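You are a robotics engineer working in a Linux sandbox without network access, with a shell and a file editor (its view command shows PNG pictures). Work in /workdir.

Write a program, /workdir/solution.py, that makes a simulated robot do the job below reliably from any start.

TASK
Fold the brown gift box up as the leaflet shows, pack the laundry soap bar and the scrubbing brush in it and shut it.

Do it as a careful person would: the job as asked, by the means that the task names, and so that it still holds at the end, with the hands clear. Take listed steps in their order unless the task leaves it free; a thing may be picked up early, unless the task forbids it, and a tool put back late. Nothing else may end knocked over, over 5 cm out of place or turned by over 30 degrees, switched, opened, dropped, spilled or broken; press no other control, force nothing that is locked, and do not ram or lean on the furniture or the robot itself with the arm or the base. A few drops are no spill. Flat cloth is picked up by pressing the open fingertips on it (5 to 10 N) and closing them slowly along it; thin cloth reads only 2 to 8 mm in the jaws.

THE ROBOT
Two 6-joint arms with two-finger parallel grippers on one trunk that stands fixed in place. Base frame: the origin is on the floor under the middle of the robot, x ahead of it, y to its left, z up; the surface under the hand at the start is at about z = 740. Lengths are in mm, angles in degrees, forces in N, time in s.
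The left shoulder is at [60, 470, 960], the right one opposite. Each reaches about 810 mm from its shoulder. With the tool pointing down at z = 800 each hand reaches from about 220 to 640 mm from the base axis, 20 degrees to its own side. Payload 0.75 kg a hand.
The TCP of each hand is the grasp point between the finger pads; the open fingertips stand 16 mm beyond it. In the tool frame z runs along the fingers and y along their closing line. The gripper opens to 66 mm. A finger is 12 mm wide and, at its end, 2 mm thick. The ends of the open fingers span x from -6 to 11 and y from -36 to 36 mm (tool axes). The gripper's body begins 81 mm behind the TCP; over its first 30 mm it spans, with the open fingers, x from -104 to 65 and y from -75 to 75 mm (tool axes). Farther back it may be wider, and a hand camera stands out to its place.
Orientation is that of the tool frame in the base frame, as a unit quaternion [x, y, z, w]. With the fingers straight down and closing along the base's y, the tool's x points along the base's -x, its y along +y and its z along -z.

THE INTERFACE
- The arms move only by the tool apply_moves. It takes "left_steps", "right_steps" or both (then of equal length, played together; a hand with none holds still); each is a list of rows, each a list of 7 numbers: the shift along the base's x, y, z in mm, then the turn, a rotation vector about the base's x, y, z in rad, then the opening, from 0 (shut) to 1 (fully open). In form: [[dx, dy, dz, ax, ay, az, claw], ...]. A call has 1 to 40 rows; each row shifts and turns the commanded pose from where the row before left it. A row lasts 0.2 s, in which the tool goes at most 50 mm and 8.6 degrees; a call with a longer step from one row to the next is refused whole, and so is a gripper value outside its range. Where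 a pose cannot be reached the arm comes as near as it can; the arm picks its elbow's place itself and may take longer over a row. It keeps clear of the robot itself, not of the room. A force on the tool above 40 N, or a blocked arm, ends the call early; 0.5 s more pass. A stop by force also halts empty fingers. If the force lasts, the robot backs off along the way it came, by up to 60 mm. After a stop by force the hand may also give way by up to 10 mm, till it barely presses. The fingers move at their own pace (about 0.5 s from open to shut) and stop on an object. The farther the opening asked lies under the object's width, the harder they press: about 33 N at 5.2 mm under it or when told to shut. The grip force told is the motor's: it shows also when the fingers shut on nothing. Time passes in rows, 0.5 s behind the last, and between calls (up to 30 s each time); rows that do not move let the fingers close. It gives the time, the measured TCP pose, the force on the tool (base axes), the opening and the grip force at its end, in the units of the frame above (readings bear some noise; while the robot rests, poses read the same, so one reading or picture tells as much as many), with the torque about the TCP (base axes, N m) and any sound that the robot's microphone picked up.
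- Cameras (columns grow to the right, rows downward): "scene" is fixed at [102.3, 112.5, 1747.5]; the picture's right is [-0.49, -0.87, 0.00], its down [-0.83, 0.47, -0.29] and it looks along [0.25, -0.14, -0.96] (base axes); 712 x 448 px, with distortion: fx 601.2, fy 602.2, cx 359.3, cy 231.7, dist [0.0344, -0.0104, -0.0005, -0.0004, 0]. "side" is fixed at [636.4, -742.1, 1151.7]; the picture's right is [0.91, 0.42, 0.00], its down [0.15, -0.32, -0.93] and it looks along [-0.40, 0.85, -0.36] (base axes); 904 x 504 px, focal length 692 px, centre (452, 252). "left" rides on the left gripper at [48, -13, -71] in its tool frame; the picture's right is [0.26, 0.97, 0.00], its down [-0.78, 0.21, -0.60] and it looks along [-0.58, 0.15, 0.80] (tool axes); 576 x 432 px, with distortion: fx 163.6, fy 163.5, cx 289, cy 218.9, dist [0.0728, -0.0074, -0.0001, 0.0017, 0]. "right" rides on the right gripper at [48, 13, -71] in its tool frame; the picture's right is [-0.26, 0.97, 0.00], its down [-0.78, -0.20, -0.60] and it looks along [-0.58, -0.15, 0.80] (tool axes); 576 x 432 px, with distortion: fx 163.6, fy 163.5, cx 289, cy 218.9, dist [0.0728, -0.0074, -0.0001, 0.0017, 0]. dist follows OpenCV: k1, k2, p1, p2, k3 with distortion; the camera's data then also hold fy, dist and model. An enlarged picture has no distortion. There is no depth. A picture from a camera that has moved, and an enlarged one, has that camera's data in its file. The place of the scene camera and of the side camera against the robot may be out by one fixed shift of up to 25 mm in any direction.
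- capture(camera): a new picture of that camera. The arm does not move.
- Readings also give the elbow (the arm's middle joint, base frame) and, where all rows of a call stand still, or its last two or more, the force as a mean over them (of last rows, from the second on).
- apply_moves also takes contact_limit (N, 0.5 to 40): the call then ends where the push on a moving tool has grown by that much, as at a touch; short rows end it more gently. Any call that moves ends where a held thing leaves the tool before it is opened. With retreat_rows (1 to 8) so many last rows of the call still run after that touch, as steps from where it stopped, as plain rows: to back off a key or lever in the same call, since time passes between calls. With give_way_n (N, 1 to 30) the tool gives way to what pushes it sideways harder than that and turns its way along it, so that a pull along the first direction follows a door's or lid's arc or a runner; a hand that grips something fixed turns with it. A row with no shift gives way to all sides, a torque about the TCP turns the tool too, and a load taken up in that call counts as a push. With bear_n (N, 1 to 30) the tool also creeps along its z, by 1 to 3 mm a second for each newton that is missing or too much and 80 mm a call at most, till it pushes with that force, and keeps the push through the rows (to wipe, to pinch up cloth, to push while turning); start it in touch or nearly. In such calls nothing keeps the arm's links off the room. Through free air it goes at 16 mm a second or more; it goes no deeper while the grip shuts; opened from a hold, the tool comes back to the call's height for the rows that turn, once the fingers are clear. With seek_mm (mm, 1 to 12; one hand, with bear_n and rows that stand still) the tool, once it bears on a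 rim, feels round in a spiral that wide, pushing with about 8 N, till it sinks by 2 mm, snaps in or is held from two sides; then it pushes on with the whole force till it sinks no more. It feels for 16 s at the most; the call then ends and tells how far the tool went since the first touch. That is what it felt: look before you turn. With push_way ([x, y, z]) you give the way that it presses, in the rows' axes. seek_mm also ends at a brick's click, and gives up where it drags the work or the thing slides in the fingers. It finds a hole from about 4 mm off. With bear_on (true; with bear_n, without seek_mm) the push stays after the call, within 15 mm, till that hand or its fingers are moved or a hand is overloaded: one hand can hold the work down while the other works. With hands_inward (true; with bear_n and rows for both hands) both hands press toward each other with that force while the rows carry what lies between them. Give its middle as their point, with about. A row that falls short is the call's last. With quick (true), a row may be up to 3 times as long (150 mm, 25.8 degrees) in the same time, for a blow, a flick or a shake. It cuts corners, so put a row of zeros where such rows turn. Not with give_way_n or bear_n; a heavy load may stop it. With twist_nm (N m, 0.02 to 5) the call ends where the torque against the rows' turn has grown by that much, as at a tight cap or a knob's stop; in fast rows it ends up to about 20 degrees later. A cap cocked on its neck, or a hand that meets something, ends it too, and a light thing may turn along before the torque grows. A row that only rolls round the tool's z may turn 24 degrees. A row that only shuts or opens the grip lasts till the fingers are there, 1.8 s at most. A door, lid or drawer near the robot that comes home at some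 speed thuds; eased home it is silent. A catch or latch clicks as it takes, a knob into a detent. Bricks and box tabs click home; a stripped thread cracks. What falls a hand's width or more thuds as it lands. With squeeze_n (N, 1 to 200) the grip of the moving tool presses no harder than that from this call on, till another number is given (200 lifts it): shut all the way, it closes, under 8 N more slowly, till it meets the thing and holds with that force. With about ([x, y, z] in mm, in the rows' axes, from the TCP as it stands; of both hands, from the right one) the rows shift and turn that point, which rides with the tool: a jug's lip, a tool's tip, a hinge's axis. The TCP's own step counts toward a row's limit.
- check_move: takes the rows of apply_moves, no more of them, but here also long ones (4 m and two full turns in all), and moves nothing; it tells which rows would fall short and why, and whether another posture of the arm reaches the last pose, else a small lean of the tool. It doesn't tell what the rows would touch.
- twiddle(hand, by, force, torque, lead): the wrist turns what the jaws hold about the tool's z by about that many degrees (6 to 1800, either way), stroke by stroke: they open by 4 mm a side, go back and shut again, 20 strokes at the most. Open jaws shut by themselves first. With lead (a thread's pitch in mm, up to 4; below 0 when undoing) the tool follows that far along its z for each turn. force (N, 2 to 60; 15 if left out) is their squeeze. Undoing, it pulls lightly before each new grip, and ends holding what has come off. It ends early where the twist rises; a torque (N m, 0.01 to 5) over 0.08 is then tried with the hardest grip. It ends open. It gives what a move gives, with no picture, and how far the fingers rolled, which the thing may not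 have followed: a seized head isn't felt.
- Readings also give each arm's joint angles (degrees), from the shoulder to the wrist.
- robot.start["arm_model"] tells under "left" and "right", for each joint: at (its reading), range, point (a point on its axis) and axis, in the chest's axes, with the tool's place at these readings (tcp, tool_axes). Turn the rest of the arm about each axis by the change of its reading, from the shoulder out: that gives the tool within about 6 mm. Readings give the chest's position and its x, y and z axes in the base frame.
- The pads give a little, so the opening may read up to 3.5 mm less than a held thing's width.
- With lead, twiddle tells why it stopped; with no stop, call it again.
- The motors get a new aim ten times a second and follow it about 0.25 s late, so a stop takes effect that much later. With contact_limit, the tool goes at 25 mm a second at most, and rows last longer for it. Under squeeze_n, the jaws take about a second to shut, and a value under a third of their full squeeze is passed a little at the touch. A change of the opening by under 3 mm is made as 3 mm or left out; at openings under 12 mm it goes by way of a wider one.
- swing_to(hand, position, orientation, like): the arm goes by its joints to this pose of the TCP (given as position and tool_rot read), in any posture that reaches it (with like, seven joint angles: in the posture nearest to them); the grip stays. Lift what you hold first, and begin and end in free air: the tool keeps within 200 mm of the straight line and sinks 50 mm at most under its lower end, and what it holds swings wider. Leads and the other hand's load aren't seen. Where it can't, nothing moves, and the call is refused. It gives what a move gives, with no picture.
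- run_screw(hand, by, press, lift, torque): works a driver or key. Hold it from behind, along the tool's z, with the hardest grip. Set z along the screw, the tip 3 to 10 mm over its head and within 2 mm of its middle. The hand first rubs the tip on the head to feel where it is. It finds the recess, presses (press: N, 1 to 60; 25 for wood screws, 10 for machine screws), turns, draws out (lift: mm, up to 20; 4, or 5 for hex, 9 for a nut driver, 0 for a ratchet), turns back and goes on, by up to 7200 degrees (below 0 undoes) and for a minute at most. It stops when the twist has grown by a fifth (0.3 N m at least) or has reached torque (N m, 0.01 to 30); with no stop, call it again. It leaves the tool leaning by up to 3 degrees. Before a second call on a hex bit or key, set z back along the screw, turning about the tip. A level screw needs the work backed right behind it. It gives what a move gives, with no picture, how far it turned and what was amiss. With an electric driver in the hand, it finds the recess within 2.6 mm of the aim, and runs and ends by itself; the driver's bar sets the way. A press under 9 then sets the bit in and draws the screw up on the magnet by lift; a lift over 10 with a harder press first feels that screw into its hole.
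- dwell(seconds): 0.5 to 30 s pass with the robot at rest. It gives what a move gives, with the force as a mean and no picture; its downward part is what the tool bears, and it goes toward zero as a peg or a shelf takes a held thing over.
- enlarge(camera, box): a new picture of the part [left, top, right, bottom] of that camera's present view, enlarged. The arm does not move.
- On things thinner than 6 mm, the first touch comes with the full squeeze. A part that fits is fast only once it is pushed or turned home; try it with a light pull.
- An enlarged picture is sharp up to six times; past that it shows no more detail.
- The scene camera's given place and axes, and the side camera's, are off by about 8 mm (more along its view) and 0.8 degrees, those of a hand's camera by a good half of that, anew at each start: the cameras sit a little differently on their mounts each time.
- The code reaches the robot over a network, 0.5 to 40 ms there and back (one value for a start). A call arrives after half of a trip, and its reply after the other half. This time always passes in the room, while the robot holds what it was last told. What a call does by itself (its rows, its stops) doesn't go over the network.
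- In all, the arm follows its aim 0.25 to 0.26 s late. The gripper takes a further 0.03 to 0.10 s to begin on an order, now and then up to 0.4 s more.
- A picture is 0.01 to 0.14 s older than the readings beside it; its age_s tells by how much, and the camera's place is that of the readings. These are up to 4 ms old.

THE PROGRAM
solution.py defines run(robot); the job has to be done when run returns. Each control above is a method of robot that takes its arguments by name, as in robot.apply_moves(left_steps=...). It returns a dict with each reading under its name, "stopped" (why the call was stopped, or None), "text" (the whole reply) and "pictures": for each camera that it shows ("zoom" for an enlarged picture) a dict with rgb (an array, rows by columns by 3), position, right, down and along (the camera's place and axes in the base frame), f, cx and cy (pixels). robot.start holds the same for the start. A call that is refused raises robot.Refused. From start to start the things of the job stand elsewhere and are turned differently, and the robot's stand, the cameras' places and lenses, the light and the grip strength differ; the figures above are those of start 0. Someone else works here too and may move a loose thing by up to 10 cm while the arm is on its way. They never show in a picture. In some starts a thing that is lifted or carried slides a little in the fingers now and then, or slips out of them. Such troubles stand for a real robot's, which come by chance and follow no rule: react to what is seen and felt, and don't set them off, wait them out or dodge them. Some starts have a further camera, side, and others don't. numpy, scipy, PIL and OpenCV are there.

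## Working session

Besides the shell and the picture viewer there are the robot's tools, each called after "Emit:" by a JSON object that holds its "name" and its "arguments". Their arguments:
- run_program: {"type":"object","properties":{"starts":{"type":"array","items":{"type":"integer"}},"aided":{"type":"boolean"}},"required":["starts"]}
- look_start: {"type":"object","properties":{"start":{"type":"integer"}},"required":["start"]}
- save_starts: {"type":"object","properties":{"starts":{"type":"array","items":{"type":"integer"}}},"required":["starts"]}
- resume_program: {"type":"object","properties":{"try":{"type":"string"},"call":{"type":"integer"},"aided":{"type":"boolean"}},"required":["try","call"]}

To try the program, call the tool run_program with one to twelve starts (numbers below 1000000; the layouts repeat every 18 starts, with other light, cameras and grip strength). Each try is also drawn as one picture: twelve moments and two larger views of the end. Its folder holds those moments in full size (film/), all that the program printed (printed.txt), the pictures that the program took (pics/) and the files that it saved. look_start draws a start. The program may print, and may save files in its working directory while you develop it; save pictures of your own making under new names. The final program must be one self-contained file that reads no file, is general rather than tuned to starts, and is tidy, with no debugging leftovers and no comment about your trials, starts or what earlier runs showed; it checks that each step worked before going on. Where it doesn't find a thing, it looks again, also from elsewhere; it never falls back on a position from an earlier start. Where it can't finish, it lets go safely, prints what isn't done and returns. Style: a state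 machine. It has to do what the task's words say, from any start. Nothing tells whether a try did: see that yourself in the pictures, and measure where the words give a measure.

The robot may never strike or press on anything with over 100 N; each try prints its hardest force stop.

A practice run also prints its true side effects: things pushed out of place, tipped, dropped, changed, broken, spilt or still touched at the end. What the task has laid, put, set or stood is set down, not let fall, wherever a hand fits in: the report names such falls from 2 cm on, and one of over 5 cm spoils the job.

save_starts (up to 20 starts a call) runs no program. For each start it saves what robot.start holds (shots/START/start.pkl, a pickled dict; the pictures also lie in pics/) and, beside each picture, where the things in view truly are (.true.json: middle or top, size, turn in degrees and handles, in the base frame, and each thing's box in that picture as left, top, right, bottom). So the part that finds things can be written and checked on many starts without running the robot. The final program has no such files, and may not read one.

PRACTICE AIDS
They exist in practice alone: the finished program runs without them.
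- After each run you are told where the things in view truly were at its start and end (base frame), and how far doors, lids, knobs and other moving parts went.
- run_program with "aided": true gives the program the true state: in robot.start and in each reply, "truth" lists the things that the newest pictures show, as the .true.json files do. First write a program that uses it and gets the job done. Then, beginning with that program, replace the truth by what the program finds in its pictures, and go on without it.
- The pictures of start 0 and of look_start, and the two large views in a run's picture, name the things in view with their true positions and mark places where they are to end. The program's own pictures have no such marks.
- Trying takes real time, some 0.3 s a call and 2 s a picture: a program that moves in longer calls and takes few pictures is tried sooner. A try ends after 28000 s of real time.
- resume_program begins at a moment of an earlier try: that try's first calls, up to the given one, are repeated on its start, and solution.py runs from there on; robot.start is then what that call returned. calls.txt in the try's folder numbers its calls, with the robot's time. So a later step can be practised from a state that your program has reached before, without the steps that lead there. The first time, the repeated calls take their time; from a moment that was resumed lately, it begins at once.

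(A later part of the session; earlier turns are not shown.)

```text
truly, parts that move: brown gift box inner wall turns from 90 (shut) to 0 (open) degrees: -0 at the start, -0 to 110 on the way, 87.8 at the end; brown gift box wall top turns from 90 (shut) to 0 (open) degrees: -0 at the start, -0.9 to 97.2 on the way, 91.4 at the end; brown gift box left side turns from 90 (shut) to 0 (open) degrees: 0 at the start, 0 to 160.8 on the way, 91.3 at the end; brown gift box left back ear turns from 90 (shut) to 0 (open) degrees: 0 at the start, -76.8 to 172 on the way, 89.5 at the end; brown gift box front wall turns from 90 (shut) to 0 (open) degrees: -0 at the start, -0.1 to 90.6 on the way, 89.5 at the end; brown gift box left front ear turns from 90 (shut) to 0 (open) degrees: -0 at the start, -76.9 to 172 on the way, 89.6 at the end; brown gift box left lid wing turns from 90 (shut) to 0 (open) degrees: 0 at the start, 0 to 172 on the way, 91.7 at the end; brown gift box back wall turns from 90 (shut) to 0 (open) degrees: -0 at the start, -1.2 to 90.5 on the way, 87.9 at the end
The box is folded, packed and shut.

start 113: the program ran to its end; ended at 955 s after 676 calls; force stops 0; side effects: none; picture: runs/084_start113/film.png
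truly, at the start (base frame, mm): brown gift box middle [468.0, -27.0, 741.0], turned -5.0 degrees; laundry soap bar middle [328.0, -262.0, 754.0], turned -50.0 degrees; brown gift box inside top [468.0, -25.0, 743.0], turned -5.0 degrees; scrubbing brush middle [510.0, -340.0, 755.0], turned 28.0 degrees; brown gift box left side middle [348.0, -17.0, 741.0], turned to 0.0 degrees (shut 90.0, open 0.0); brown gift box left back ear middle [357.0, 85.0, 741.0], turned to 0.0 degrees (shut 90.0, open 0.0); brown gift box back wall middle [477.0, 78.0, 741.0], turned to -0.0 degrees (shut 90.0, open 0.0); brown gift box left front ear middle [339.0, -119.0, 741.0], turned to -0.0 degrees (shut 90.0, open 0.0); brown gift box left lid wing middle [377.0, 190.0, 741.0], turned to 0.0 degrees (shut 90.0, open 0.0); brown gift box inner wall middle [453.0, -195.0, 741.0], turned to -0.0 degrees (shut 90.0, open 0.0); brown gift box wall top middle [456.0, -164.0, 741.0], turned to -0.0 degrees (shut 90.0, open 0.0); brown gift box front wall middle [459.0, -132.0, 741.0], turned to -0.0 degrees (shut 90.0, open 0.0); brown gift box lid middle [485.0, 177.0, 741.0], turned to 0.0 degrees (shut 90.0, open 0.0); brown gift box right side middle [587.0, -37.0, 741.0], turned to -0.0 degrees (shut 90.0, open 0.0); brown gift box right back ear middle [596.0, 65.0, 741.0], turned to 0.0 degrees (shut 90.0, open 0.0); brown gift box lid flap middle [493.0, 272.0, 741.0], turned to 0.0 degrees (shut 90.0, open 0.0)
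truly, at the end (base frame, mm): brown gift box middle [372.0, 1.0, 741.0], turned -31.0 degrees; laundry soap bar middle [404.0, -12.0, 757.0], turned 60.0 degrees; brown gift box inside top [373.0, 2.0, 743.0], turned -31.0 degrees; scrubbing brush middle [344.0, 17.0, 758.0], turned 58.0 degrees; brown gift box wall top middle [334.0, -63.0, 799.0], turned to 88.3 degrees (shut 90.0, open 0.0); brown gift box left lid wing middle [300.0, 49.0, 773.0], turned to 91.7 degrees (shut 90.0, open 0.0); brown gift box left back ear middle [356.0, 96.0, 770.0], turned to 89.5 degrees (shut 90.0, open 0.0); brown gift box left side middle [293.0, 47.0, 770.0], turned to 90.0 degrees (shut 90.0, open 0.0); brown gift box front wall middle [333.0, -65.0, 770.0], turned to 89.5 degrees (shut 90.0, open 0.0); brown gift box inner wall middle [336.0, -59.0, 771.0], turned to 91.0 degrees (shut 90.0, open 0.0); brown gift box left front ear middle [281.0, -31.0, 770.0], turned to 89.6 degrees (shut 90.0, open 0.0); brown gift box lid flap middle [339.0, -55.0, 768.0], turned to 85.1 degrees (shut 90.0, open 0.0); brown gift box right front ear middle [388.0, -94.0, 770.0], turned to 89.6 degrees (shut 90.0, open 0.0); brown gift box lid middle [375.0, 7.0, 795.0], turned to 94.7 degrees (shut 90.0, open 0.0); brown gift box back wall middle [411.0, 68.0, 770.0], turned to 88.0 degrees (shut 90.0, open 0.0); brown gift box right lid wing middle [448.0, -39.0, 773.0], turned to 94.1 degrees (shut 90.0, open 0.0)
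truly, parts that move: brown gift box left side turns from 90 (shut) to 0 (open) degrees: 0 at the start, 0 to 161.7 on the way, 90 at the end; brown gift box left back ear turns from 90 (shut) to 0 (open) degrees: 0 at the start, -75.4 to 172 on the way, 89.5 at the end; brown gift box back wall turns from 90 (shut) to 0 (open) degrees: -0 at the start, -1.4 to 90.5 on the way, 88 at the end; brown gift box left front ear turns from 90 (shut) to 0 (open) degrees: -0 at the start, -75.4 to 172 on the way, 89.6 at the end; brown gift box left lid wing turns from 90 (shut) to 0 (open) degrees: 0 at the start, 0 to 172 on the way, 91.7 at the end; brown gift box inner wall turns from 90 (shut) to 0 (open) degrees: -0 at the start, -0 to 110.4 on the way, 91 at the end; brown gift box wall top turns from 90 (shut) to 0 (open) degrees: -0 at the start, -0.1 to 97.2 on the way, 88.3 at the end; brown gift box front wall turns from 90 (shut) to 0 (open) degrees: -0 at the start, -0.1 to 90.6 on the way, 89.5 at the end
The box is folded, packed and shut.

start 114: the program ran to its end; ended at 1096 s after 813 calls; force stops 0; side effects: none; picture: runs/084_start114/film.png
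truly, at the start (base frame, mm): brown gift box middle [366.0, 19.0, 741.0], turned -17.0 degrees; laundry soap bar middle [292.0, -232.0, 754.0], turned 177.0 degrees; brown gift box inside top [367.0, 21.0, 743.0], turned -17.0 degrees; scrubbing brush middle [474.0, -276.0, 755.0], turned -43.0 degrees; brown gift box back wall middle [397.0, 120.0, 741.0], turned to -0.0 degrees (shut 90.0, open 0.0); brown gift box left side middle [251.0, 54.0, 741.0], turned to 0.0 degrees (shut 90.0, open 0.0); brown gift box left back ear middle [281.0, 152.0, 741.0], turned to 0.0 degrees (shut 90.0, open 0.0); brown gift box front wall middle [335.0, -81.0, 741.0], turned to -0.0 degrees (shut 90.0, open 0.0); brown gift box lid middle [426.0, 216.0, 741.0], turned to 0.0 degrees (shut 90.0, open 0.0); brown gift box right side middle [481.0, -16.0, 741.0], turned to -0.0 degrees (shut 90.0, open 0.0); brown gift box left front ear middle [221.0, -44.0, 741.0], turned to -0.0 degrees (shut 90.0, open 0.0); brown gift box right back ear middle [511.0, 82.0, 741.0], turned to 0.0 degrees (shut 90.0, open 0.0); brown gift box left lid wing middle [323.0, 251.0, 741.0], turned to 0.0 degrees (shut 90.0, open 0.0); brown gift box wall top middle [326.0, -112.0, 741.0], turned to -0.0 degrees (shut 90.0, open 0.0); brown gift box inner wall middle [317.0, -142.0, 741.0], turned to -0.0 degrees (shut 90.0, open 0.0); brown gift box right front ear middle [451.0, -114.0, 741.0], turned to -0.0 degrees (shut 90.0, open 0.0)
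truly, at the end (base frame, mm): brown gift box middle [346.0, -29.0, 741.0], turned -28.0 degrees; laundry soap bar middle [378.0, -35.0, 757.0], turned -114.0 degrees; brown gift box inside top [347.0, -27.0, 743.0], turned -28.0 degrees; scrubbing brush middle [321.0, -4.0, 758.0], turned 62.0 degrees; brown gift box wall top middle [312.0, -94.0, 798.0], turned to 92.5 degrees (shut 90.0, open 0.0); brown gift box left back ear middle [325.0, 65.0, 769.0], turned to 89.5 degrees (shut 90.0, open 0.0); brown gift box left lid wing middle [271.0, 16.0, 773.0], turned to 90.8 degrees (shut 90.0, open 0.0); brown gift box left side middle [265.0, 13.0, 770.0], turned to 91.3 degrees (shut 90.0, open 0.0); brown gift box front wall middle [310.0, -97.0, 770.0], turned to 89.5 degrees (shut 90.0, open 0.0); brown gift box inner wall middle [313.0, -90.0, 770.0], turned to 86.8 degrees (shut 90.0, open 0.0); brown gift box left front ear middle [257.0, -65.0, 769.0], turned to 89.6 degrees (shut 90.0, open 0.0); brown gift box lid flap middle [316.0, -86.0, 768.0], turned to 85.1 degrees (shut 90.0, open 0.0); brown gift box right front ear middle [367.0, -123.0, 770.0], turned to 89.6 degrees (shut 90.0, open 0.0); brown gift box lid middle [349.0, -22.0, 795.0], turned to 94.7 degrees (shut 90.0, open 0.0); brown gift box back wall middle [382.0, 40.0, 770.0], turned to 87.9 degrees (shut 90.0, open 0.0); brown gift box right lid wing middle [424.0, -64.0, 773.0], turned to 93.9 degrees (shut 90.0, open 0.0)
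truly, parts that move: brown gift box back wall turns from 90 (shut) to 0 (open) degrees: -0 at the start, -5.4 to 90.5 on the way, 87.9 at the end; brown gift box left side turns from 90 (shut) to 0 (open) degrees: 0 at the start, 0 to 161.2 on the way, 91.3 at the end; brown gift box left back ear turns from 90 (shut) to 0 (open) degrees: 0 at the start, -71.1 to 172 on the way, 89.5 at the end; brown gift box front wall turns from 90 (shut) to 0 (open) degrees: -0 at the start, -2.3 to 90.5 on the way, 89.5 at the end; brown gift box lid turns from 90 (shut) to 0 (open) degrees: 0 at the start, -1.6 to 94.7 on the way, 94.7 at the end; brown gift box right side turns from 90 (shut) to 0 (open) degrees: -0 at the start, -0 to 159.5 on the way, 89.7 at the end; brown gift box left front ear turns from 90 (shut) to 0 (open) degrees: -0 at the start, -70.9 to 172 on the way, 89.6 at the end; brown gift box right back ear turns from 90 (shut) to 0 (open) degrees: 0 at the start, -73.1 to 172 on the way, 89.5 at the end
The box is folded, packed and shut.

start 115: the program ran to its end; ended at 1248 s after 902 calls; force stops 2, the hardest at 48 N; side effects: none; picture: runs/084_start115/film.png
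truly, at the start (base frame, mm): brown gift box middle [450.0, 24.0, 741.0], turned -2.0 degrees; laundry soap bar middle [411.0, -309.0, 754.0], turned -38.0 degrees; brown gift box inside top [450.0, 26.0, 743.0], turned -2.0 degrees; scrubbing brush middle [617.0, -281.0, 755.0], turned -100.0 degrees; brown gift box left side middle [330.0, 28.0, 741.0], turned to 0.0 degrees (shut 90.0, open 0.0); brown gift box left back ear middle [333.0, 131.0, 741.0], turned to 0.0 degrees (shut 90.0, open 0.0); brown gift box left front ear middle [326.0, -75.0, 741.0], turned to -0.0 degrees (shut 90.0, open 0.0); brown gift box inner wall middle [444.0, -144.0, 741.0], turned to -0.0 degrees (shut 90.0, open 0.0); brown gift box wall top middle [445.0, -113.0, 741.0], turned to -0.0 degrees (shut 90.0, open 0.0); brown gift box back wall middle [453.0, 129.0, 741.0], turned to -0.0 degrees (shut 90.0, open 0.0); brown gift box front wall middle [446.0, -81.0, 741.0], turned to -0.0 degrees (shut 90.0, open 0.0); brown gift box left lid wing middle [348.0, 236.0, 741.0], turned to 0.0 degrees (shut 90.0, open 0.0); brown gift box right front ear middle [566.0, -82.0, 741.0], turned to -0.0 degrees (shut 90.0, open 0.0); brown gift box lid middle [456.0, 229.0, 741.0], turned to 0.0 degrees (shut 90.0, open 0.0); brown gift box right side middle [570.0, 20.0, 741.0], turned to -0.0 degrees (shut 90.0, open 0.0); brown gift box right back ear middle [573.0, 123.0, 741.0], turned to 0.0 degrees (shut 90.0, open 0.0)
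truly, at the end (base frame, mm): brown gift box middle [438.0, 4.0, 741.0], turned -30.0 degrees; laundry soap bar middle [471.0, -9.0, 757.0], turned 61.0 degrees; brown gift box inside top [439.0, 6.0, 743.0], turned -30.0 degrees; scrubbing brush middle [415.0, 24.0, 758.0], turned -121.0 degrees; brown gift box wall top middle [401.0, -59.0, 798.0], turned to 94.4 degrees (shut 90.0, open 0.0); brown gift box left lid wing middle [365.0, 52.0, 773.0], turned to 91.5 degrees (shut 90.0, open 0.0); brown gift box left side middle [359.0, 50.0, 770.0], turned to 91.3 degrees (shut 90.0, open 0.0); brown gift box front wall middle [399.0, -62.0, 770.0], turned to 89.5 degrees (shut 90.0, open 0.0); brown gift box left front ear middle [348.0, -28.0, 769.0], turned to 89.6 degrees (shut 90.0, open 0.0); brown gift box left back ear middle [421.0, 99.0, 769.0], turned to 89.5 degrees (shut 90.0, open 0.0); brown gift box inner wall middle [403.0, -56.0, 770.0], turned to 84.9 degrees (shut 90.0, open 0.0); brown gift box lid flap middle [405.0, -52.0, 768.0], turned to 85.1 degrees (shut 90.0, open 0.0); brown gift box right front ear middle [454.0, -90.0, 769.0], turned to 89.6 degrees (shut 90.0, open 0.0); brown gift box lid middle [441.0, 11.0, 795.0], turned to 94.7 degrees (shut 90.0, open 0.0); brown gift box back wall middle [477.0, 72.0, 770.0], turned to 87.9 degrees (shut 90.0, open 0.0); brown gift box right lid wing middle [514.0, -34.0, 773.0], turned to 95.5 degrees (shut 90.0, open 0.0)
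truly, parts that move: brown gift box left side turns from 90 (shut) to 0 (open) degrees: 0 at the start, 0 to 161.4 on the way, 91.3 at the end; brown gift box left back ear turns from 90 (shut) to 0 (open) degrees: 0 at the start, -72.4 to 172 on the way, 89.5 at the end; brown gift box left front ear turns from 90 (shut) to 0 (open) degrees: -0 at the start, -72.5 to 172 on the way, 89.6 at the end; brown gift box inner wall turns from 90 (shut) to 0 (open) degrees: -0 at the start, -0 to 110.2 on the way, 84.9 at the end; brown gift box wall top turns from 90 (shut) to 0 (open) degrees: -0 at the start, -0 to 97.5 on the way, 94.4 at the end; brown gift box back wall turns from 90 (shut) to 0 (open) degrees: -0 at the start, -1.4 to 90.4 on the way, 87.9 at the end; brown gift box front wall turns from 90 (shut) to 0 (open) degrees: -0 at the start, -2.9 to 90.5 on the way, 89.5 at the end; brown gift box left lid wing turns from 90 (shut) to 0 (open) degrees: 0 at the start, 0 to 172 on the way, 91.5 at the end
The box is folded, packed and shut.

start 116: the program ran to its end; ended at 1241 s after 888 calls; force stops 1, the hardest at 40 N; side effects: none; picture: runs/084_start116/film.png
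truly, at the start (base frame, mm): brown gift box middle [372.0, -11.0, 741.0], turned -12.0 degrees; laundry soap bar middle [309.0, -365.0, 754.0], turned -177.0 degrees; brown gift box inside top [372.0, -9.0, 743.0], turned -12.0 degrees; scrubbing brush middle [487.0, -254.0, 755.0], turned -123.0 degrees; brown gift box back wall middle [394.0, 92.0, 741.0], turned to -0.0 degrees (shut 90.0, open 0.0); brown gift box left side middle [254.0, 15.0, 741.0], turned to 0.0 degrees (shut 90.0, open 0.0); brown gift box left back ear middle [276.0, 115.0, 741.0], turned to 0.0 degrees (shut 90.0, open 0.0); brown gift box front wall middle [350.0, -114.0, 741.0], turned to -0.0 degrees (shut 90.0, open 0.0); brown gift box inner wall middle [336.0, -176.0, 741.0], turned to -0.0 degrees (shut 90.0, open 0.0); brown gift box right side middle [489.0, -36.0, 741.0], turned to -0.0 degrees (shut 90.0, open 0.0); brown gift box right back ear middle [511.0, 64.0, 741.0], turned to 0.0 degrees (shut 90.0, open 0.0); brown gift box left front ear middle [233.0, -86.0, 741.0], turned to -0.0 degrees (shut 90.0, open 0.0); brown gift box lid middle [415.0, 190.0, 741.0], turned to 0.0 degrees (shut 90.0, open 0.0); brown gift box right front ear middle [468.0, -136.0, 741.0], turned to -0.0 degrees (shut 90.0, open 0.0); brown gift box wall top middle [343.0, -145.0, 741.0], turned to -0.0 degrees (shut 90.0, open 0.0); brown gift box left lid wing middle [310.0, 216.0, 741.0], turned to 0.0 degrees (shut 90.0, open 0.0)
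truly, at the end (base frame, mm): brown gift box middle [351.0, 16.0, 741.0], turned -29.0 degrees; laundry soap bar middle [388.0, 10.0, 757.0], turned -119.0 degrees; brown gift box inside top [352.0, 17.0, 743.0], turned -29.0 degrees; scrubbing brush middle [325.0, 37.0, 758.0], turned -119.0 degrees; brown gift box wall top middle [316.0, -49.0, 798.0], turned to 92.5 degrees (shut 90.0, open 0.0); brown gift box left back ear middle [332.0, 110.0, 770.0], turned to 89.5 degrees (shut 90.0, open 0.0); brown gift box left lid wing middle [279.0, 60.0, 773.0], turned to 96.1 degrees (shut 90.0, open 0.0); brown gift box left side middle [271.0, 60.0, 770.0], turned to 89.8 degrees (shut 90.0, open 0.0); brown gift box front wall middle [314.0, -52.0, 770.0], turned to 89.5 degrees (shut 90.0, open 0.0); brown gift box inner wall middle [318.0, -46.0, 770.0], turned to 86.8 degrees (shut 90.0, open 0.0); brown gift box left front ear middle [261.0, -19.0, 770.0], turned to 89.6 degrees (shut 90.0, open 0.0); brown gift box lid flap middle [320.0, -42.0, 768.0], turned to 85.1 degrees (shut 90.0, open 0.0); brown gift box right front ear middle [370.0, -78.0, 769.0], turned to 89.6 degrees (shut 90.0, open 0.0); brown gift box lid middle [355.0, 22.0, 795.0], turned to 94.7 degrees (shut 90.0, open 0.0); brown gift box back wall middle [389.0, 84.0, 770.0], turned to 87.9 degrees (shut 90.0, open 0.0); brown gift box right lid wing middle [427.0, -21.0, 773.0], turned to 97.1 degrees (shut 90.0, open 0.0)
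truly, parts that move: brown gift box back wall turns from 90 (shut) to 0 (open) degrees: -0 at the start, -4.8 to 90.5 on the way, 87.9 at the end; brown gift box left side turns from 90 (shut) to 0 (open) degrees: 0 at the start, 0 to 160.3 on the way, 89.8 at the end; brown gift box left back ear turns from 90 (shut) to 0 (open) degrees: 0 at the start, -74.5 to 172 on the way, 89.5 at the end; brown gift box front wall turns from 90 (shut) to 0 (open) degrees: -0 at the start, -0.1 to 90.7 on the way, 89.5 at the end; brown gift box inner wall turns from 90 (shut) to 0 (open) degrees: -0 at the start, -0 to 109.8 on the way, 86.8 at the end; brown gift box right side turns from 90 (shut) to 0 (open) degrees: -0 at the start, -0 to 159 on the way, 91.2 at the end; brown gift box right back ear turns from 90 (shut) to 0 (open) degrees: 0 at the start, -71.2 to 172 on the way, 89.5 at the end; brown gift box left front ear turns from 90 (shut) to 0 (open) degrees: -0 at the start, -74.6 to 166.9 on the way, 89.6 at the end
The box is folded, packed and shut.

start 118: the program ran to its end; ended at 1032 s after 748 calls; force stops 0; side effects: none; picture: runs/084_start118/film.png
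truly, at the start (base frame, mm): brown gift box middle [368.0, 22.0, 741.0], turned -15.0 degrees; laundry soap bar middle [268.0, -358.0, 754.0], turned -53.0 degrees; brown gift box inside top [368.0, 24.0, 743.0], turned -15.0 degrees; scrubbing brush middle [529.0, -373.0, 755.0], turned 176.0 degrees; brown gift box left side middle [252.0, 53.0, 741.0], turned to 0.0 degrees (shut 90.0, open 0.0); brown gift box left front ear middle [225.0, -46.0, 741.0], turned to -0.0 degrees (shut 90.0, open 0.0); brown gift box left back ear middle [279.0, 152.0, 741.0], turned to 0.0 degrees (shut 90.0, open 0.0); brown gift box front wall middle [341.0, -80.0, 741.0], turned to -0.0 degrees (shut 90.0, open 0.0); brown gift box back wall middle [395.0, 124.0, 741.0], turned to -0.0 degrees (shut 90.0, open 0.0); brown gift box wall top middle [332.0, -110.0, 741.0], turned to -0.0 degrees (shut 90.0, open 0.0); brown gift box inner wall middle [324.0, -141.0, 741.0], turned to -0.0 degrees (shut 90.0, open 0.0); brown gift box right side middle [484.0, -9.0, 741.0], turned to -0.0 degrees (shut 90.0, open 0.0); brown gift box right front ear middle [457.0, -108.0, 741.0], turned to -0.0 degrees (shut 90.0, open 0.0); brown gift box left lid wing middle [317.0, 252.0, 741.0], turned to 0.0 degrees (shut 90.0, open 0.0); brown gift box right back ear middle [511.0, 90.0, 741.0], turned to 0.0 degrees (shut 90.0, open 0.0); brown gift box lid middle [421.0, 220.0, 741.0], turned to 0.0 degrees (shut 90.0, open 0.0)
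truly, at the end (base frame, mm): brown gift box middle [335.0, -109.0, 741.0], turned -27.0 degrees; laundry soap bar middle [368.0, -120.0, 757.0], turned 64.0 degrees; brown gift box inside top [336.0, -108.0, 743.0], turned -27.0 degrees; scrubbing brush middle [307.0, -88.0, 758.0], turned -116.0 degrees; brown gift box left back ear middle [314.0, -16.0, 769.0], turned to 89.5 degrees (shut 90.0, open 0.0); brown gift box wall top middle [301.0, -175.0, 798.0], turned to 91.0 degrees (shut 90.0, open 0.0); brown gift box left lid wing middle [261.0, -66.0, 773.0], turned to 95.5 degrees (shut 90.0, open 0.0); brown gift box left side middle [254.0, -68.0, 770.0], turned to 91.3 degrees (shut 90.0, open 0.0); brown gift box back wall middle [370.0, -40.0, 770.0], turned to 87.9 degrees (shut 90.0, open 0.0); brown gift box lid middle [338.0, -103.0, 795.0], turned to 94.7 degrees (shut 90.0, open 0.0); brown gift box front wall middle [300.0, -178.0, 770.0], turned to 89.5 degrees (shut 90.0, open 0.0); brown gift box inner wall middle [303.0, -171.0, 770.0], turned to 88.2 degrees (shut 90.0, open 0.0); brown gift box left front ear middle [247.0, -147.0, 769.0], turned to 89.6 degrees (shut 90.0, open 0.0); brown gift box lid flap middle [305.0, -167.0, 768.0], turned to 85.1 degrees (shut 90.0, open 0.0); brown gift box right front ear middle [356.0, -203.0, 769.0], turned to 89.6 degrees (shut 90.0, open 0.0); brown gift box right back ear middle [423.0, -72.0, 769.0], turned to 89.6 degrees (shut 90.0, open 0.0)
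truly, parts that move: brown gift box left side turns from 90 (shut) to 0 (open) degrees: 0 at the start, 0 to 161.1 on the way, 91.3 at the end; brown gift box left front ear turns from 90 (shut) to 0 (open) degrees: -0 at the start, -78 to 172 on the way, 89.6 at the end; brown gift box left back ear turns from 90 (shut) to 0 (open) degrees: 0 at the start, -78 to 172 on the way, 89.5 at the end; brown gift box front wall turns from 90 (shut) to 0 (open) degrees: -0 at the start, -0 to 90.6 on the way, 89.5 at the end; brown gift box back wall turns from 90 (shut) to 0 (open) degrees: -0 at the start, -1.3 to 90.4 on the way, 87.9 at the end; brown gift box wall top turns from 90 (shut) to 0 (open) degrees: -0 at the start, -0 to 97.4 on the way, 91 at the end; brown gift box inner wall turns from 90 (shut) to 0 (open) degrees: -0 at the start, -0 to 110.8 on the way, 88.2 at the end; brown gift box right side turns from 90 (shut) to 0 (open) degrees: -0 at the start, -0 to 158.4 on the way, 91.3 at the end
The box is folded, packed and shut.

start 119: the program ran to its end; ended at 1065 s after 793 calls; force stops 0; side effects: none; picture: runs/084_start119/film.png
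truly, at the start (base frame, mm): brown gift box middle [323.0, 115.0, 741.0], turned -170.0 degrees; laundry soap bar middle [389.0, -311.0, 754.0], turned 79.0 degrees; brown gift box inside top [323.0, 113.0, 743.0], turned -170.0 degrees; scrubbing brush middle [521.0, -266.0, 755.0], turned 75.0 degrees; brown gift box lid flap middle [374.0, -182.0, 741.0], turned to 0.0 degrees (shut 90.0, open 0.0); brown gift box back wall middle [341.0, 11.0, 741.0], turned to -0.0 degrees (shut 90.0, open 0.0); brown gift box right side middle [204.0, 94.0, 741.0], turned to 0.0 degrees (shut 90.0, open 0.0); brown gift box right back ear middle [222.0, -7.0, 741.0], turned to 0.0 degrees (shut 90.0, open 0.0); brown gift box lid middle [358.0, -88.0, 741.0], turned to 0.0 degrees (shut 90.0, open 0.0); brown gift box front wall middle [305.0, 218.0, 741.0], turned to -0.0 degrees (shut 90.0, open 0.0); brown gift box right lid wing middle [252.0, -110.0, 741.0], turned to 0.0 degrees (shut 90.0, open 0.0); brown gift box right front ear middle [187.0, 195.0, 741.0], turned to -0.0 degrees (shut 90.0, open 0.0); brown gift box left side middle [441.0, 135.0, 741.0], turned to 0.0 degrees (shut 90.0, open 0.0); brown gift box left back ear middle [459.0, 34.0, 741.0], turned to 0.0 degrees (shut 90.0, open 0.0); brown gift box wall top middle [299.0, 250.0, 741.0], turned to -0.0 degrees (shut 90.0, open 0.0); brown gift box left lid wing middle [466.0, -72.0, 741.0], turned to 0.0 degrees (shut 90.0, open 0.0)
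truly, at the end (base frame, mm): brown gift box middle [399.0, -3.0, 741.0], turned -40.0 degrees; laundry soap bar middle [434.0, -13.0, 757.0], turned 50.0 degrees; brown gift box inside top [400.0, -1.0, 743.0], turned -40.0 degrees; scrubbing brush middle [380.0, 24.0, 758.0], turned 49.0 degrees; brown gift box wall top middle [351.0, -59.0, 798.0], turned to 93.9 degrees (shut 90.0, open 0.0); brown gift box left lid wing middle [337.0, 56.0, 773.0], turned to 95.0 degrees (shut 90.0, open 0.0); brown gift box left side middle [330.0, 56.0, 770.0], turned to 91.3 degrees (shut 90.0, open 0.0); brown gift box left back ear middle [400.0, 93.0, 769.0], turned to 89.5 degrees (shut 90.0, open 0.0); brown gift box front wall middle [349.0, -61.0, 770.0], turned to 89.5 degrees (shut 90.0, open 0.0); brown gift box inner wall middle [354.0, -56.0, 770.0], turned to 85.4 degrees (shut 90.0, open 0.0); brown gift box right front ear middle [398.0, -99.0, 770.0], turned to 89.6 degrees (shut 90.0, open 0.0); brown gift box lid flap middle [357.0, -52.0, 768.0], turned to 85.1 degrees (shut 90.0, open 0.0); brown gift box left front ear middle [305.0, -19.0, 769.0], turned to 89.6 degrees (shut 90.0, open 0.0); brown gift box lid middle [404.0, 3.0, 795.0], turned to 94.7 degrees (shut 90.0, open 0.0); brown gift box back wall middle [449.0, 56.0, 770.0], turned to 87.9 degrees (shut 90.0, open 0.0); brown gift box right lid wing middle [468.0, -55.0, 773.0], turned to 92.2 degrees (shut 90.0, open 0.0)
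truly, parts that move: brown gift box lid flap turns from 90 (shut) to 0 (open) degrees: 0 at the start, 0 to 111.5 on the way, 85.1 at the end; brown gift box back wall turns from 90 (shut) to 0 (open) degrees: -0 at the start, -1.3 to 90.4 on the way, 87.9 at the end; brown gift box right side turns from 90 (shut) to 0 (open) degrees: 0 at the start, 0 to 158.9 on the way, 90.3 at the end; brown gift box right back ear turns from 90 (shut) to 0 (open) degrees: 0 at the start, -71.2 to 172 on the way, 89.4 at the end; brown gift box lid turns from 90 (shut) to 0 (open) degrees: 0 at the start, -3.2 to 94.7 on the way, 94.7 at the end; brown gift box front wall turns from 90 (shut) to 0 (open) degrees: -0 at the start, -0.1 to 90.5 on the way, 89.5 at the end; brown gift box right lid wing turns from 90 (shut) to 0 (open) degrees: 0 at the start, 0 to 172 on the way, 92.2 at the end; brown gift box right front ear turns from 90 (shut) to 0 (open) degrees: -0 at the start, -65.6 to 172 on the way, 89.6 at the end
The box is folded, packed and shut.

start 120: the program ran to its end; ended at 1045 s after 725 calls; force stops 0; side effects: none; picture: runs/084_start120/film.png
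truly, at the start (base frame, mm): brown gift box middle [440.0, 101.0, 741.0], turned -1.0 degrees; laundry soap bar middle [421.0, -251.0, 754.0], turned -123.0 degrees; brown gift box inside top [440.0, 103.0, 743.0], turned -1.0 degrees; scrubbing brush middle [598.0, -252.0, 755.0], turned 65.0 degrees; brown gift box left side middle [320.0, 104.0, 741.0], turned to 0.0 degrees (shut 90.0, open 0.0); brown gift box left front ear middle [318.0, 1.0, 741.0], turned to -0.0 degrees (shut 90.0, open 0.0); brown gift box left back ear middle [323.0, 206.0, 741.0], turned to 0.0 degrees (shut 90.0, open 0.0); brown gift box front wall middle [438.0, -4.0, 741.0], turned to -0.0 degrees (shut 90.0, open 0.0); brown gift box wall top middle [437.0, -36.0, 741.0], turned to -0.0 degrees (shut 90.0, open 0.0); brown gift box inner wall middle [437.0, -67.0, 741.0], turned to -0.0 degrees (shut 90.0, open 0.0); brown gift box back wall middle [443.0, 207.0, 741.0], turned to -0.0 degrees (shut 90.0, open 0.0); brown gift box left lid wing middle [336.0, 312.0, 741.0], turned to 0.0 degrees (shut 90.0, open 0.0); brown gift box right side middle [560.0, 99.0, 741.0], turned to -0.0 degrees (shut 90.0, open 0.0); brown gift box right front ear middle [558.0, -4.0, 741.0], turned to -0.0 degrees (shut 90.0, open 0.0); brown gift box lid middle [445.0, 306.0, 741.0], turned to 0.0 degrees (shut 90.0, open 0.0); brown gift box right back ear middle [562.0, 201.0, 741.0], turned to 0.0 degrees (shut 90.0, open 0.0)
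truly, at the end (base frame, mm): brown gift box middle [399.0, 10.0, 741.0], turned -40.0 degrees; laundry soap bar middle [430.0, -5.0, 757.0], turned -130.0 degrees; brown gift box inside top [400.0, 12.0, 743.0], turned -40.0 degrees; scrubbing brush middle [381.0, 36.0, 758.0], turned 51.0 degrees; brown gift box wall top middle [352.0, -46.0, 798.0], turned to 90.6 degrees (shut 90.0, open 0.0); brown gift box left lid wing middle [337.0, 68.0, 773.0], turned to 96.0 degrees (shut 90.0, open 0.0); brown gift box left side middle [329.0, 68.0, 770.0], turned to 91.3 degrees (shut 90.0, open 0.0); brown gift box front wall middle [350.0, -49.0, 770.0], turned to 89.5 degrees (shut 90.0, open 0.0); brown gift box left back ear middle [398.0, 106.0, 769.0], turned to 89.5 degrees (shut 90.0, open 0.0); brown gift box inner wall middle [354.0, -43.0, 770.0], turned to 88.7 degrees (shut 90.0, open 0.0); brown gift box right front ear middle [400.0, -86.0, 770.0], turned to 89.6 degrees (shut 90.0, open 0.0); brown gift box lid flap middle [357.0, -40.0, 768.0], turned to 85.1 degrees (shut 90.0, open 0.0); brown gift box left front ear middle [305.0, -7.0, 769.0], turned to 89.6 degrees (shut 90.0, open 0.0); brown gift box lid middle [403.0, 16.0, 795.0], turned to 94.7 degrees (shut 90.0, open 0.0); brown gift box back wall middle [448.0, 70.0, 770.0], turned to 87.9 degrees (shut 90.0, open 0.0); brown gift box right lid wing middle [468.0, -40.0, 773.0], turned to 94.3 degrees (shut 90.0, open 0.0)
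truly, parts that move: brown gift box left side turns from 90 (shut) to 0 (open) degrees: 0 at the start, 0 to 161.3 on the way, 91.3 at the end; brown gift box left front ear turns from 90 (shut) to 0 (open) degrees: -0 at the start, -77 to 172 on the way, 89.6 at the end; brown gift box left back ear turns from 90 (shut) to 0 (open) degrees: 0 at the start, -78.5 to 172 on the way, 89.5 at the end; brown gift box front wall turns from 90 (shut) to 0 (open) degrees: -0 at the start, -0.1 to 90.6 on the way, 89.5 at the end; brown gift box wall top turns from 90 (shut) to 0 (open) degrees: -0 at the start, -0.5 to 94.7 on the way, 90.6 at the end; brown gift box inner wall turns from 90 (shut) to 0 (open) degrees: -0 at the start, -0 to 109.6 on the way, 88.7 at the end; brown gift box back wall turns from 90 (shut) to 0 (open) degrees: -0 at the start, -1.5 to 90.5 on the way, 87.9 at the end; brown gift box left lid wing turns from 90 (shut) to 0 (open) degrees: 0 at the start, 0 to 172 on the way, 96 at the end
The box is folded, packed and shut.

start 121: the program ran to its end; ended at 1143 s after 845 calls; force stops 0; side effects: none; picture: runs/084_start121/film.png
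truly, at the start (base frame, mm): brown gift box middle [284.0, 198.0, 741.0], turned -167.0 degrees; laundry soap bar middle [520.0, -171.0, 754.0], turned -135.0 degrees; brown gift box inside top [284.0, 196.0, 743.0], turned -167.0 degrees; scrubbing brush middle [571.0, 114.0, 755.0], turned 113.0 degrees; leaflet middle [595.0, 404.0, 873.0], turned -49.0 degrees; brown gift box left front ear middle [377.0, 325.0, 741.0], turned to -0.0 degrees (shut 90.0, open 0.0); brown gift box inner wall middle [246.0, 362.0, 741.0], turned to -0.0 degrees (shut 90.0, open 0.0); brown gift box wall top middle [253.0, 331.0, 741.0], turned to -0.0 degrees (shut 90.0, open 0.0); brown gift box left side middle [401.0, 225.0, 741.0], turned to -0.0 degrees (shut 90.0, open 0.0); brown gift box front wall middle [260.0, 300.0, 741.0], turned to -0.0 degrees (shut 90.0, open 0.0); brown gift box left back ear middle [424.0, 125.0, 741.0], turned to 0.0 degrees (shut 90.0, open 0.0); brown gift box right front ear middle [144.0, 271.0, 741.0], turned to -0.0 degrees (shut 90.0, open 0.0)
truly, at the end (base frame, mm): brown gift box middle [378.0, 30.0, 741.0], turned -12.0 degrees; laundry soap bar middle [417.0, 26.0, 757.0], turned -105.0 degrees; brown gift box inside top [378.0, 32.0, 743.0], turned -12.0 degrees; scrubbing brush middle [350.0, 32.0, 758.0], turned 81.0 degrees; brown gift box left back ear middle [333.0, 115.0, 769.0], turned to 89.5 degrees (shut 90.0, open 0.0); brown gift box wall top middle [362.0, -41.0, 798.0], turned to 92.9 degrees (shut 90.0, open 0.0); brown gift box left lid wing middle [294.0, 53.0, 773.0], turned to 91.4 degrees (shut 90.0, open 0.0); brown gift box left front ear middle [302.0, -28.0, 769.0], turned to 89.6 degrees (shut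 90.0, open 0.0); brown gift box left side middle [289.0, 50.0, 770.0], turned to 91.3 degrees (shut 90.0, open 0.0); brown gift box front wall middle [361.0, -45.0, 770.0], turned to 89.5 degrees (shut 90.0, open 0.0); brown gift box back wall middle [394.0, 106.0, 770.0], turned to 87.9 degrees (shut 90.0, open 0.0); brown gift box inner wall middle [363.0, -38.0, 770.0], turned to 86.4 degrees (shut 90.0, open 0.0); brown gift box lid middle [379.0, 37.0, 795.0], turned to 94.7 degrees (shut 90.0, open 0.0); brown gift box lid flap middle [364.0, -33.0, 768.0], turned to 85.1 degrees (shut 90.0, open 0.0); brown gift box right front ear middle [423.0, -55.0, 770.0], turned to 89.6 degrees (shut 90.0, open 0.0); brown gift box right back ear middle [454.0, 89.0, 770.0], turned to 89.5 degrees (shut 90.0, open 0.0)
truly, parts that move: brown gift box left front ear turns from 90 (shut) to 0 (open) degrees: -0 at the start, -34.3 to 172 on the way, 89.6 at the end; brown gift box inner wall turns from 90 (shut) to 0 (open) degrees: -0 at the start, -0 to 110.2 on the way, 86.4 at the end; brown gift box wall top turns from 90 (shut) to 0 (open) degrees: -0 at the start, -0.1 to 97.8 on the way, 92.9 at the end; brown gift box left side turns from 90 (shut) to 0 (open) degrees: -0 at the start, -0 to 150.8 on the way, 91.3 at the end; brown gift box front wall turns from 90 (shut) to 0 (open) degrees: -0 at the start, -1.7 to 90.5 on the way, 89.5 at the end; brown gift box left back ear turns from 90 (shut) to 0 (open) degrees: 0 at the start, -34.6 to 172 on the way, 89.5 at the end; brown gift box right front ear turns from 90 (shut) to 0 (open) degrees: -0 at the start, -78 to 172 on the way, 89.6 at the end; brown gift box right lid wing turns from 90 (shut) to 0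 (open) degrees: 0 at the start, 0 to 172 on the way, 94.1 at the end
The box is folded, packed and shut.

start 122: the program ran to its end; ended at 1070 s after 800 calls; force stops 0; side effects: none; picture: runs/084_start122/film.png
truly, at the start (base frame, mm): brown gift box middle [313.0, 175.0, 741.0], turned 18.0 degrees; laundry soap bar middle [611.0, -104.0, 754.0], turned 79.0 degrees; brown gift box inside top [313.0, 177.0, 743.0], turned 18.0 degrees; scrubbing brush middle [538.0, 77.0, 755.0], turned 39.0 degrees; brown gift box right back ear middle [396.0, 310.0, 741.0], turned to 0.0 degrees (shut 90.0, open 0.0); brown gift box inner wall middle [365.0, 15.0, 741.0], turned to -0.0 degrees (shut 90.0, open 0.0); brown gift box wall top middle [356.0, 45.0, 741.0], turned to -0.0 degrees (shut 90.0, open 0.0); brown gift box right side middle [427.0, 212.0, 741.0], turned to -0.0 degrees (shut 90.0, open 0.0); leaflet middle [460.0, 537.0, 873.0], turned -45.0 degrees; brown gift box front wall middle [346.0, 75.0, 741.0], turned to -0.0 degrees (shut 90.0, open 0.0); brown gift box right lid wing middle [352.0, 407.0, 741.0], turned to 0.0 degrees (shut 90.0, open 0.0); brown gift box left front ear middle [231.0, 41.0, 741.0], turned to -0.0 degrees (shut 90.0, open 0.0); brown gift box back wall middle [281.0, 275.0, 741.0], turned to -0.0 degrees (shut 90.0, open 0.0); brown gift box right front ear middle [459.0, 115.0, 741.0], turned to -0.0 degrees (shut 90.0, open 0.0); brown gift box lid middle [250.0, 371.0, 741.0], turned to 0.0 degrees (shut 90.0, open 0.0); brown gift box left side middle [199.0, 138.0, 741.0], turned to 0.0 degrees (shut 90.0, open 0.0)
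truly, at the end (base frame, mm): brown gift box middle [389.0, 59.0, 741.0], turned 170.0 degrees; laundry soap bar middle [361.0, 67.0, 757.0], turned 78.0 degrees; brown gift box inside top [389.0, 58.0, 743.0], turned 170.0 degrees; scrubbing brush middle [427.0, 48.0, 758.0], turned 81.0 degrees; brown gift box right back ear middle [316.0, -3.0, 770.0], turned to 89.5 degrees (shut 90.0, open 0.0); brown gift box back wall middle [376.0, -17.0, 770.0], turned to 87.9 degrees (shut 90.0, open 0.0); brown gift box right front ear middle [341.0, 142.0, 770.0], turned to 89.6 degrees (shut 90.0, open 0.0); brown gift box wall top middle [401.0, 132.0, 798.0], turned to 91.4 degrees (shut 90.0, open 0.0); brown gift box lid middle [388.0, 53.0, 795.0], turned to 94.7 degrees (shut 90.0, open 0.0); brown gift box right side middle [299.0, 75.0, 770.0], turned to 90.7 degrees (shut 90.0, open 0.0); brown gift box right lid wing middle [303.0, 69.0, 773.0], turned to 92.2 degrees (shut 90.0, open 0.0); brown gift box front wall middle [402.0, 135.0, 770.0], turned to 89.5 degrees (shut 90.0, open 0.0); brown gift box left back ear middle [438.0, -23.0, 770.0], turned to 89.5 degrees (shut 90.0, open 0.0); brown gift box inner wall middle [401.0, 128.0, 770.0], turned to 87.9 degrees (shut 90.0, open 0.0); brown gift box lid flap middle [400.0, 124.0, 768.0], turned to 85.1 degrees (shut 90.0, open 0.0); brown gift box left front ear middle [463.0, 121.0, 770.0], turned to 89.6 degrees (shut 90.0, open 0.0)
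truly, parts that move: brown gift box right back ear turns from 90 (shut) to 0 (open) degrees: 0 at the start, -31 to 172 on the way, 89.5 at the end; brown gift box inner wall turns from 90 (shut) to 0 (open) degrees: -0 at the start, -0 to 109.2 on the way, 87.9 at the end; brown gift box wall top turns from 90 (shut) to 0 (open) degrees: -0 at the start, -0 to 94.2 on the way, 91.4 at the end; brown gift box right side turns from 90 (shut) to 0 (open) degrees: -0 at the start, -0 to 150.1 on the way, 90.7 at the end; brown gift box front wall turns from 90 (shut) to 0 (open) degrees: -0 at the start, -0.1 to 90.7 on the way, 89.5 at the end; brown gift box right lid wing turns from 90 (shut) to 0 (open) degrees: 0 at the start, 0 to 172 on the way, 92.2 at the end; brown gift box left front ear turns from 90 (shut) to 0 (open) degrees: -0 at the start, -47.5 to 172 on the way, 89.6 at the end; brown gift box back wall turns from 90 (shut) to 0 (open) degrees: -0 at the start, -1.7 to 90.5 on the way, 87.9 at the end
The box is folded, packed and shut.
```

View /workdir/runs/084_start110/film.png

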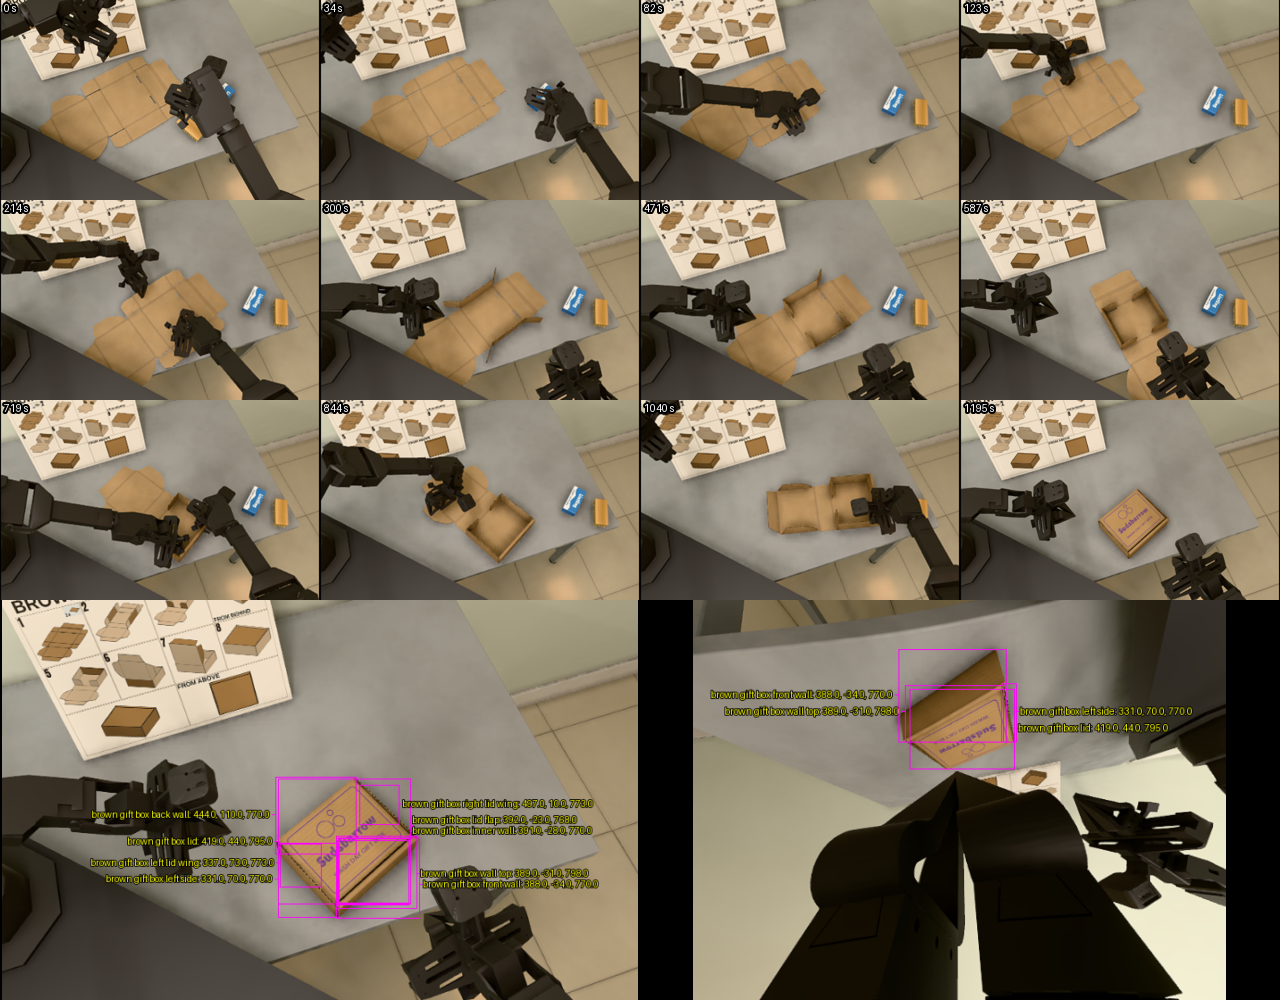

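```bash
cd /workdir; for d in runs/084_start*; do echo "== $d"; cat $d/printed.txt | head -20; done; ls runs/084_start110 runs/084_start110/film | head -40
```

```text
== runs/084_start110
The box is folded, packed and shut.
== runs/084_start111
The box is folded, packed and shut.
== runs/084_start112
The box is folded, packed and shut.
== runs/084_start113
The box is folded, packed and shut.
== runs/084_start114
The box is folded, packed and shut.
== runs/084_start115
The box is folded, packed and shut.
== runs/084_start116
The box is folded, packed and shut.
== runs/084_start118
The box is folded, packed and shut.
== runs/084_start119
The box is folded, packed and shut.
== runs/084_start120
The box is folded, packed and shut.
== runs/084_start121
The box is folded, packed and shut.
== runs/084_start122
The box is folded, packed and shut.
runs/084_start110:
calls.txt
film
film.png
pics
printed.txt
solution.py

runs/084_start110/film:
00_0s.png
01_34s.png
02_82s.png
03_123s.png
04_214s.png
05_300s.png
06_471s.png
07_587s.png
08_719s.png
09_844s.png
10_1040s.png
11_1195s.png
```

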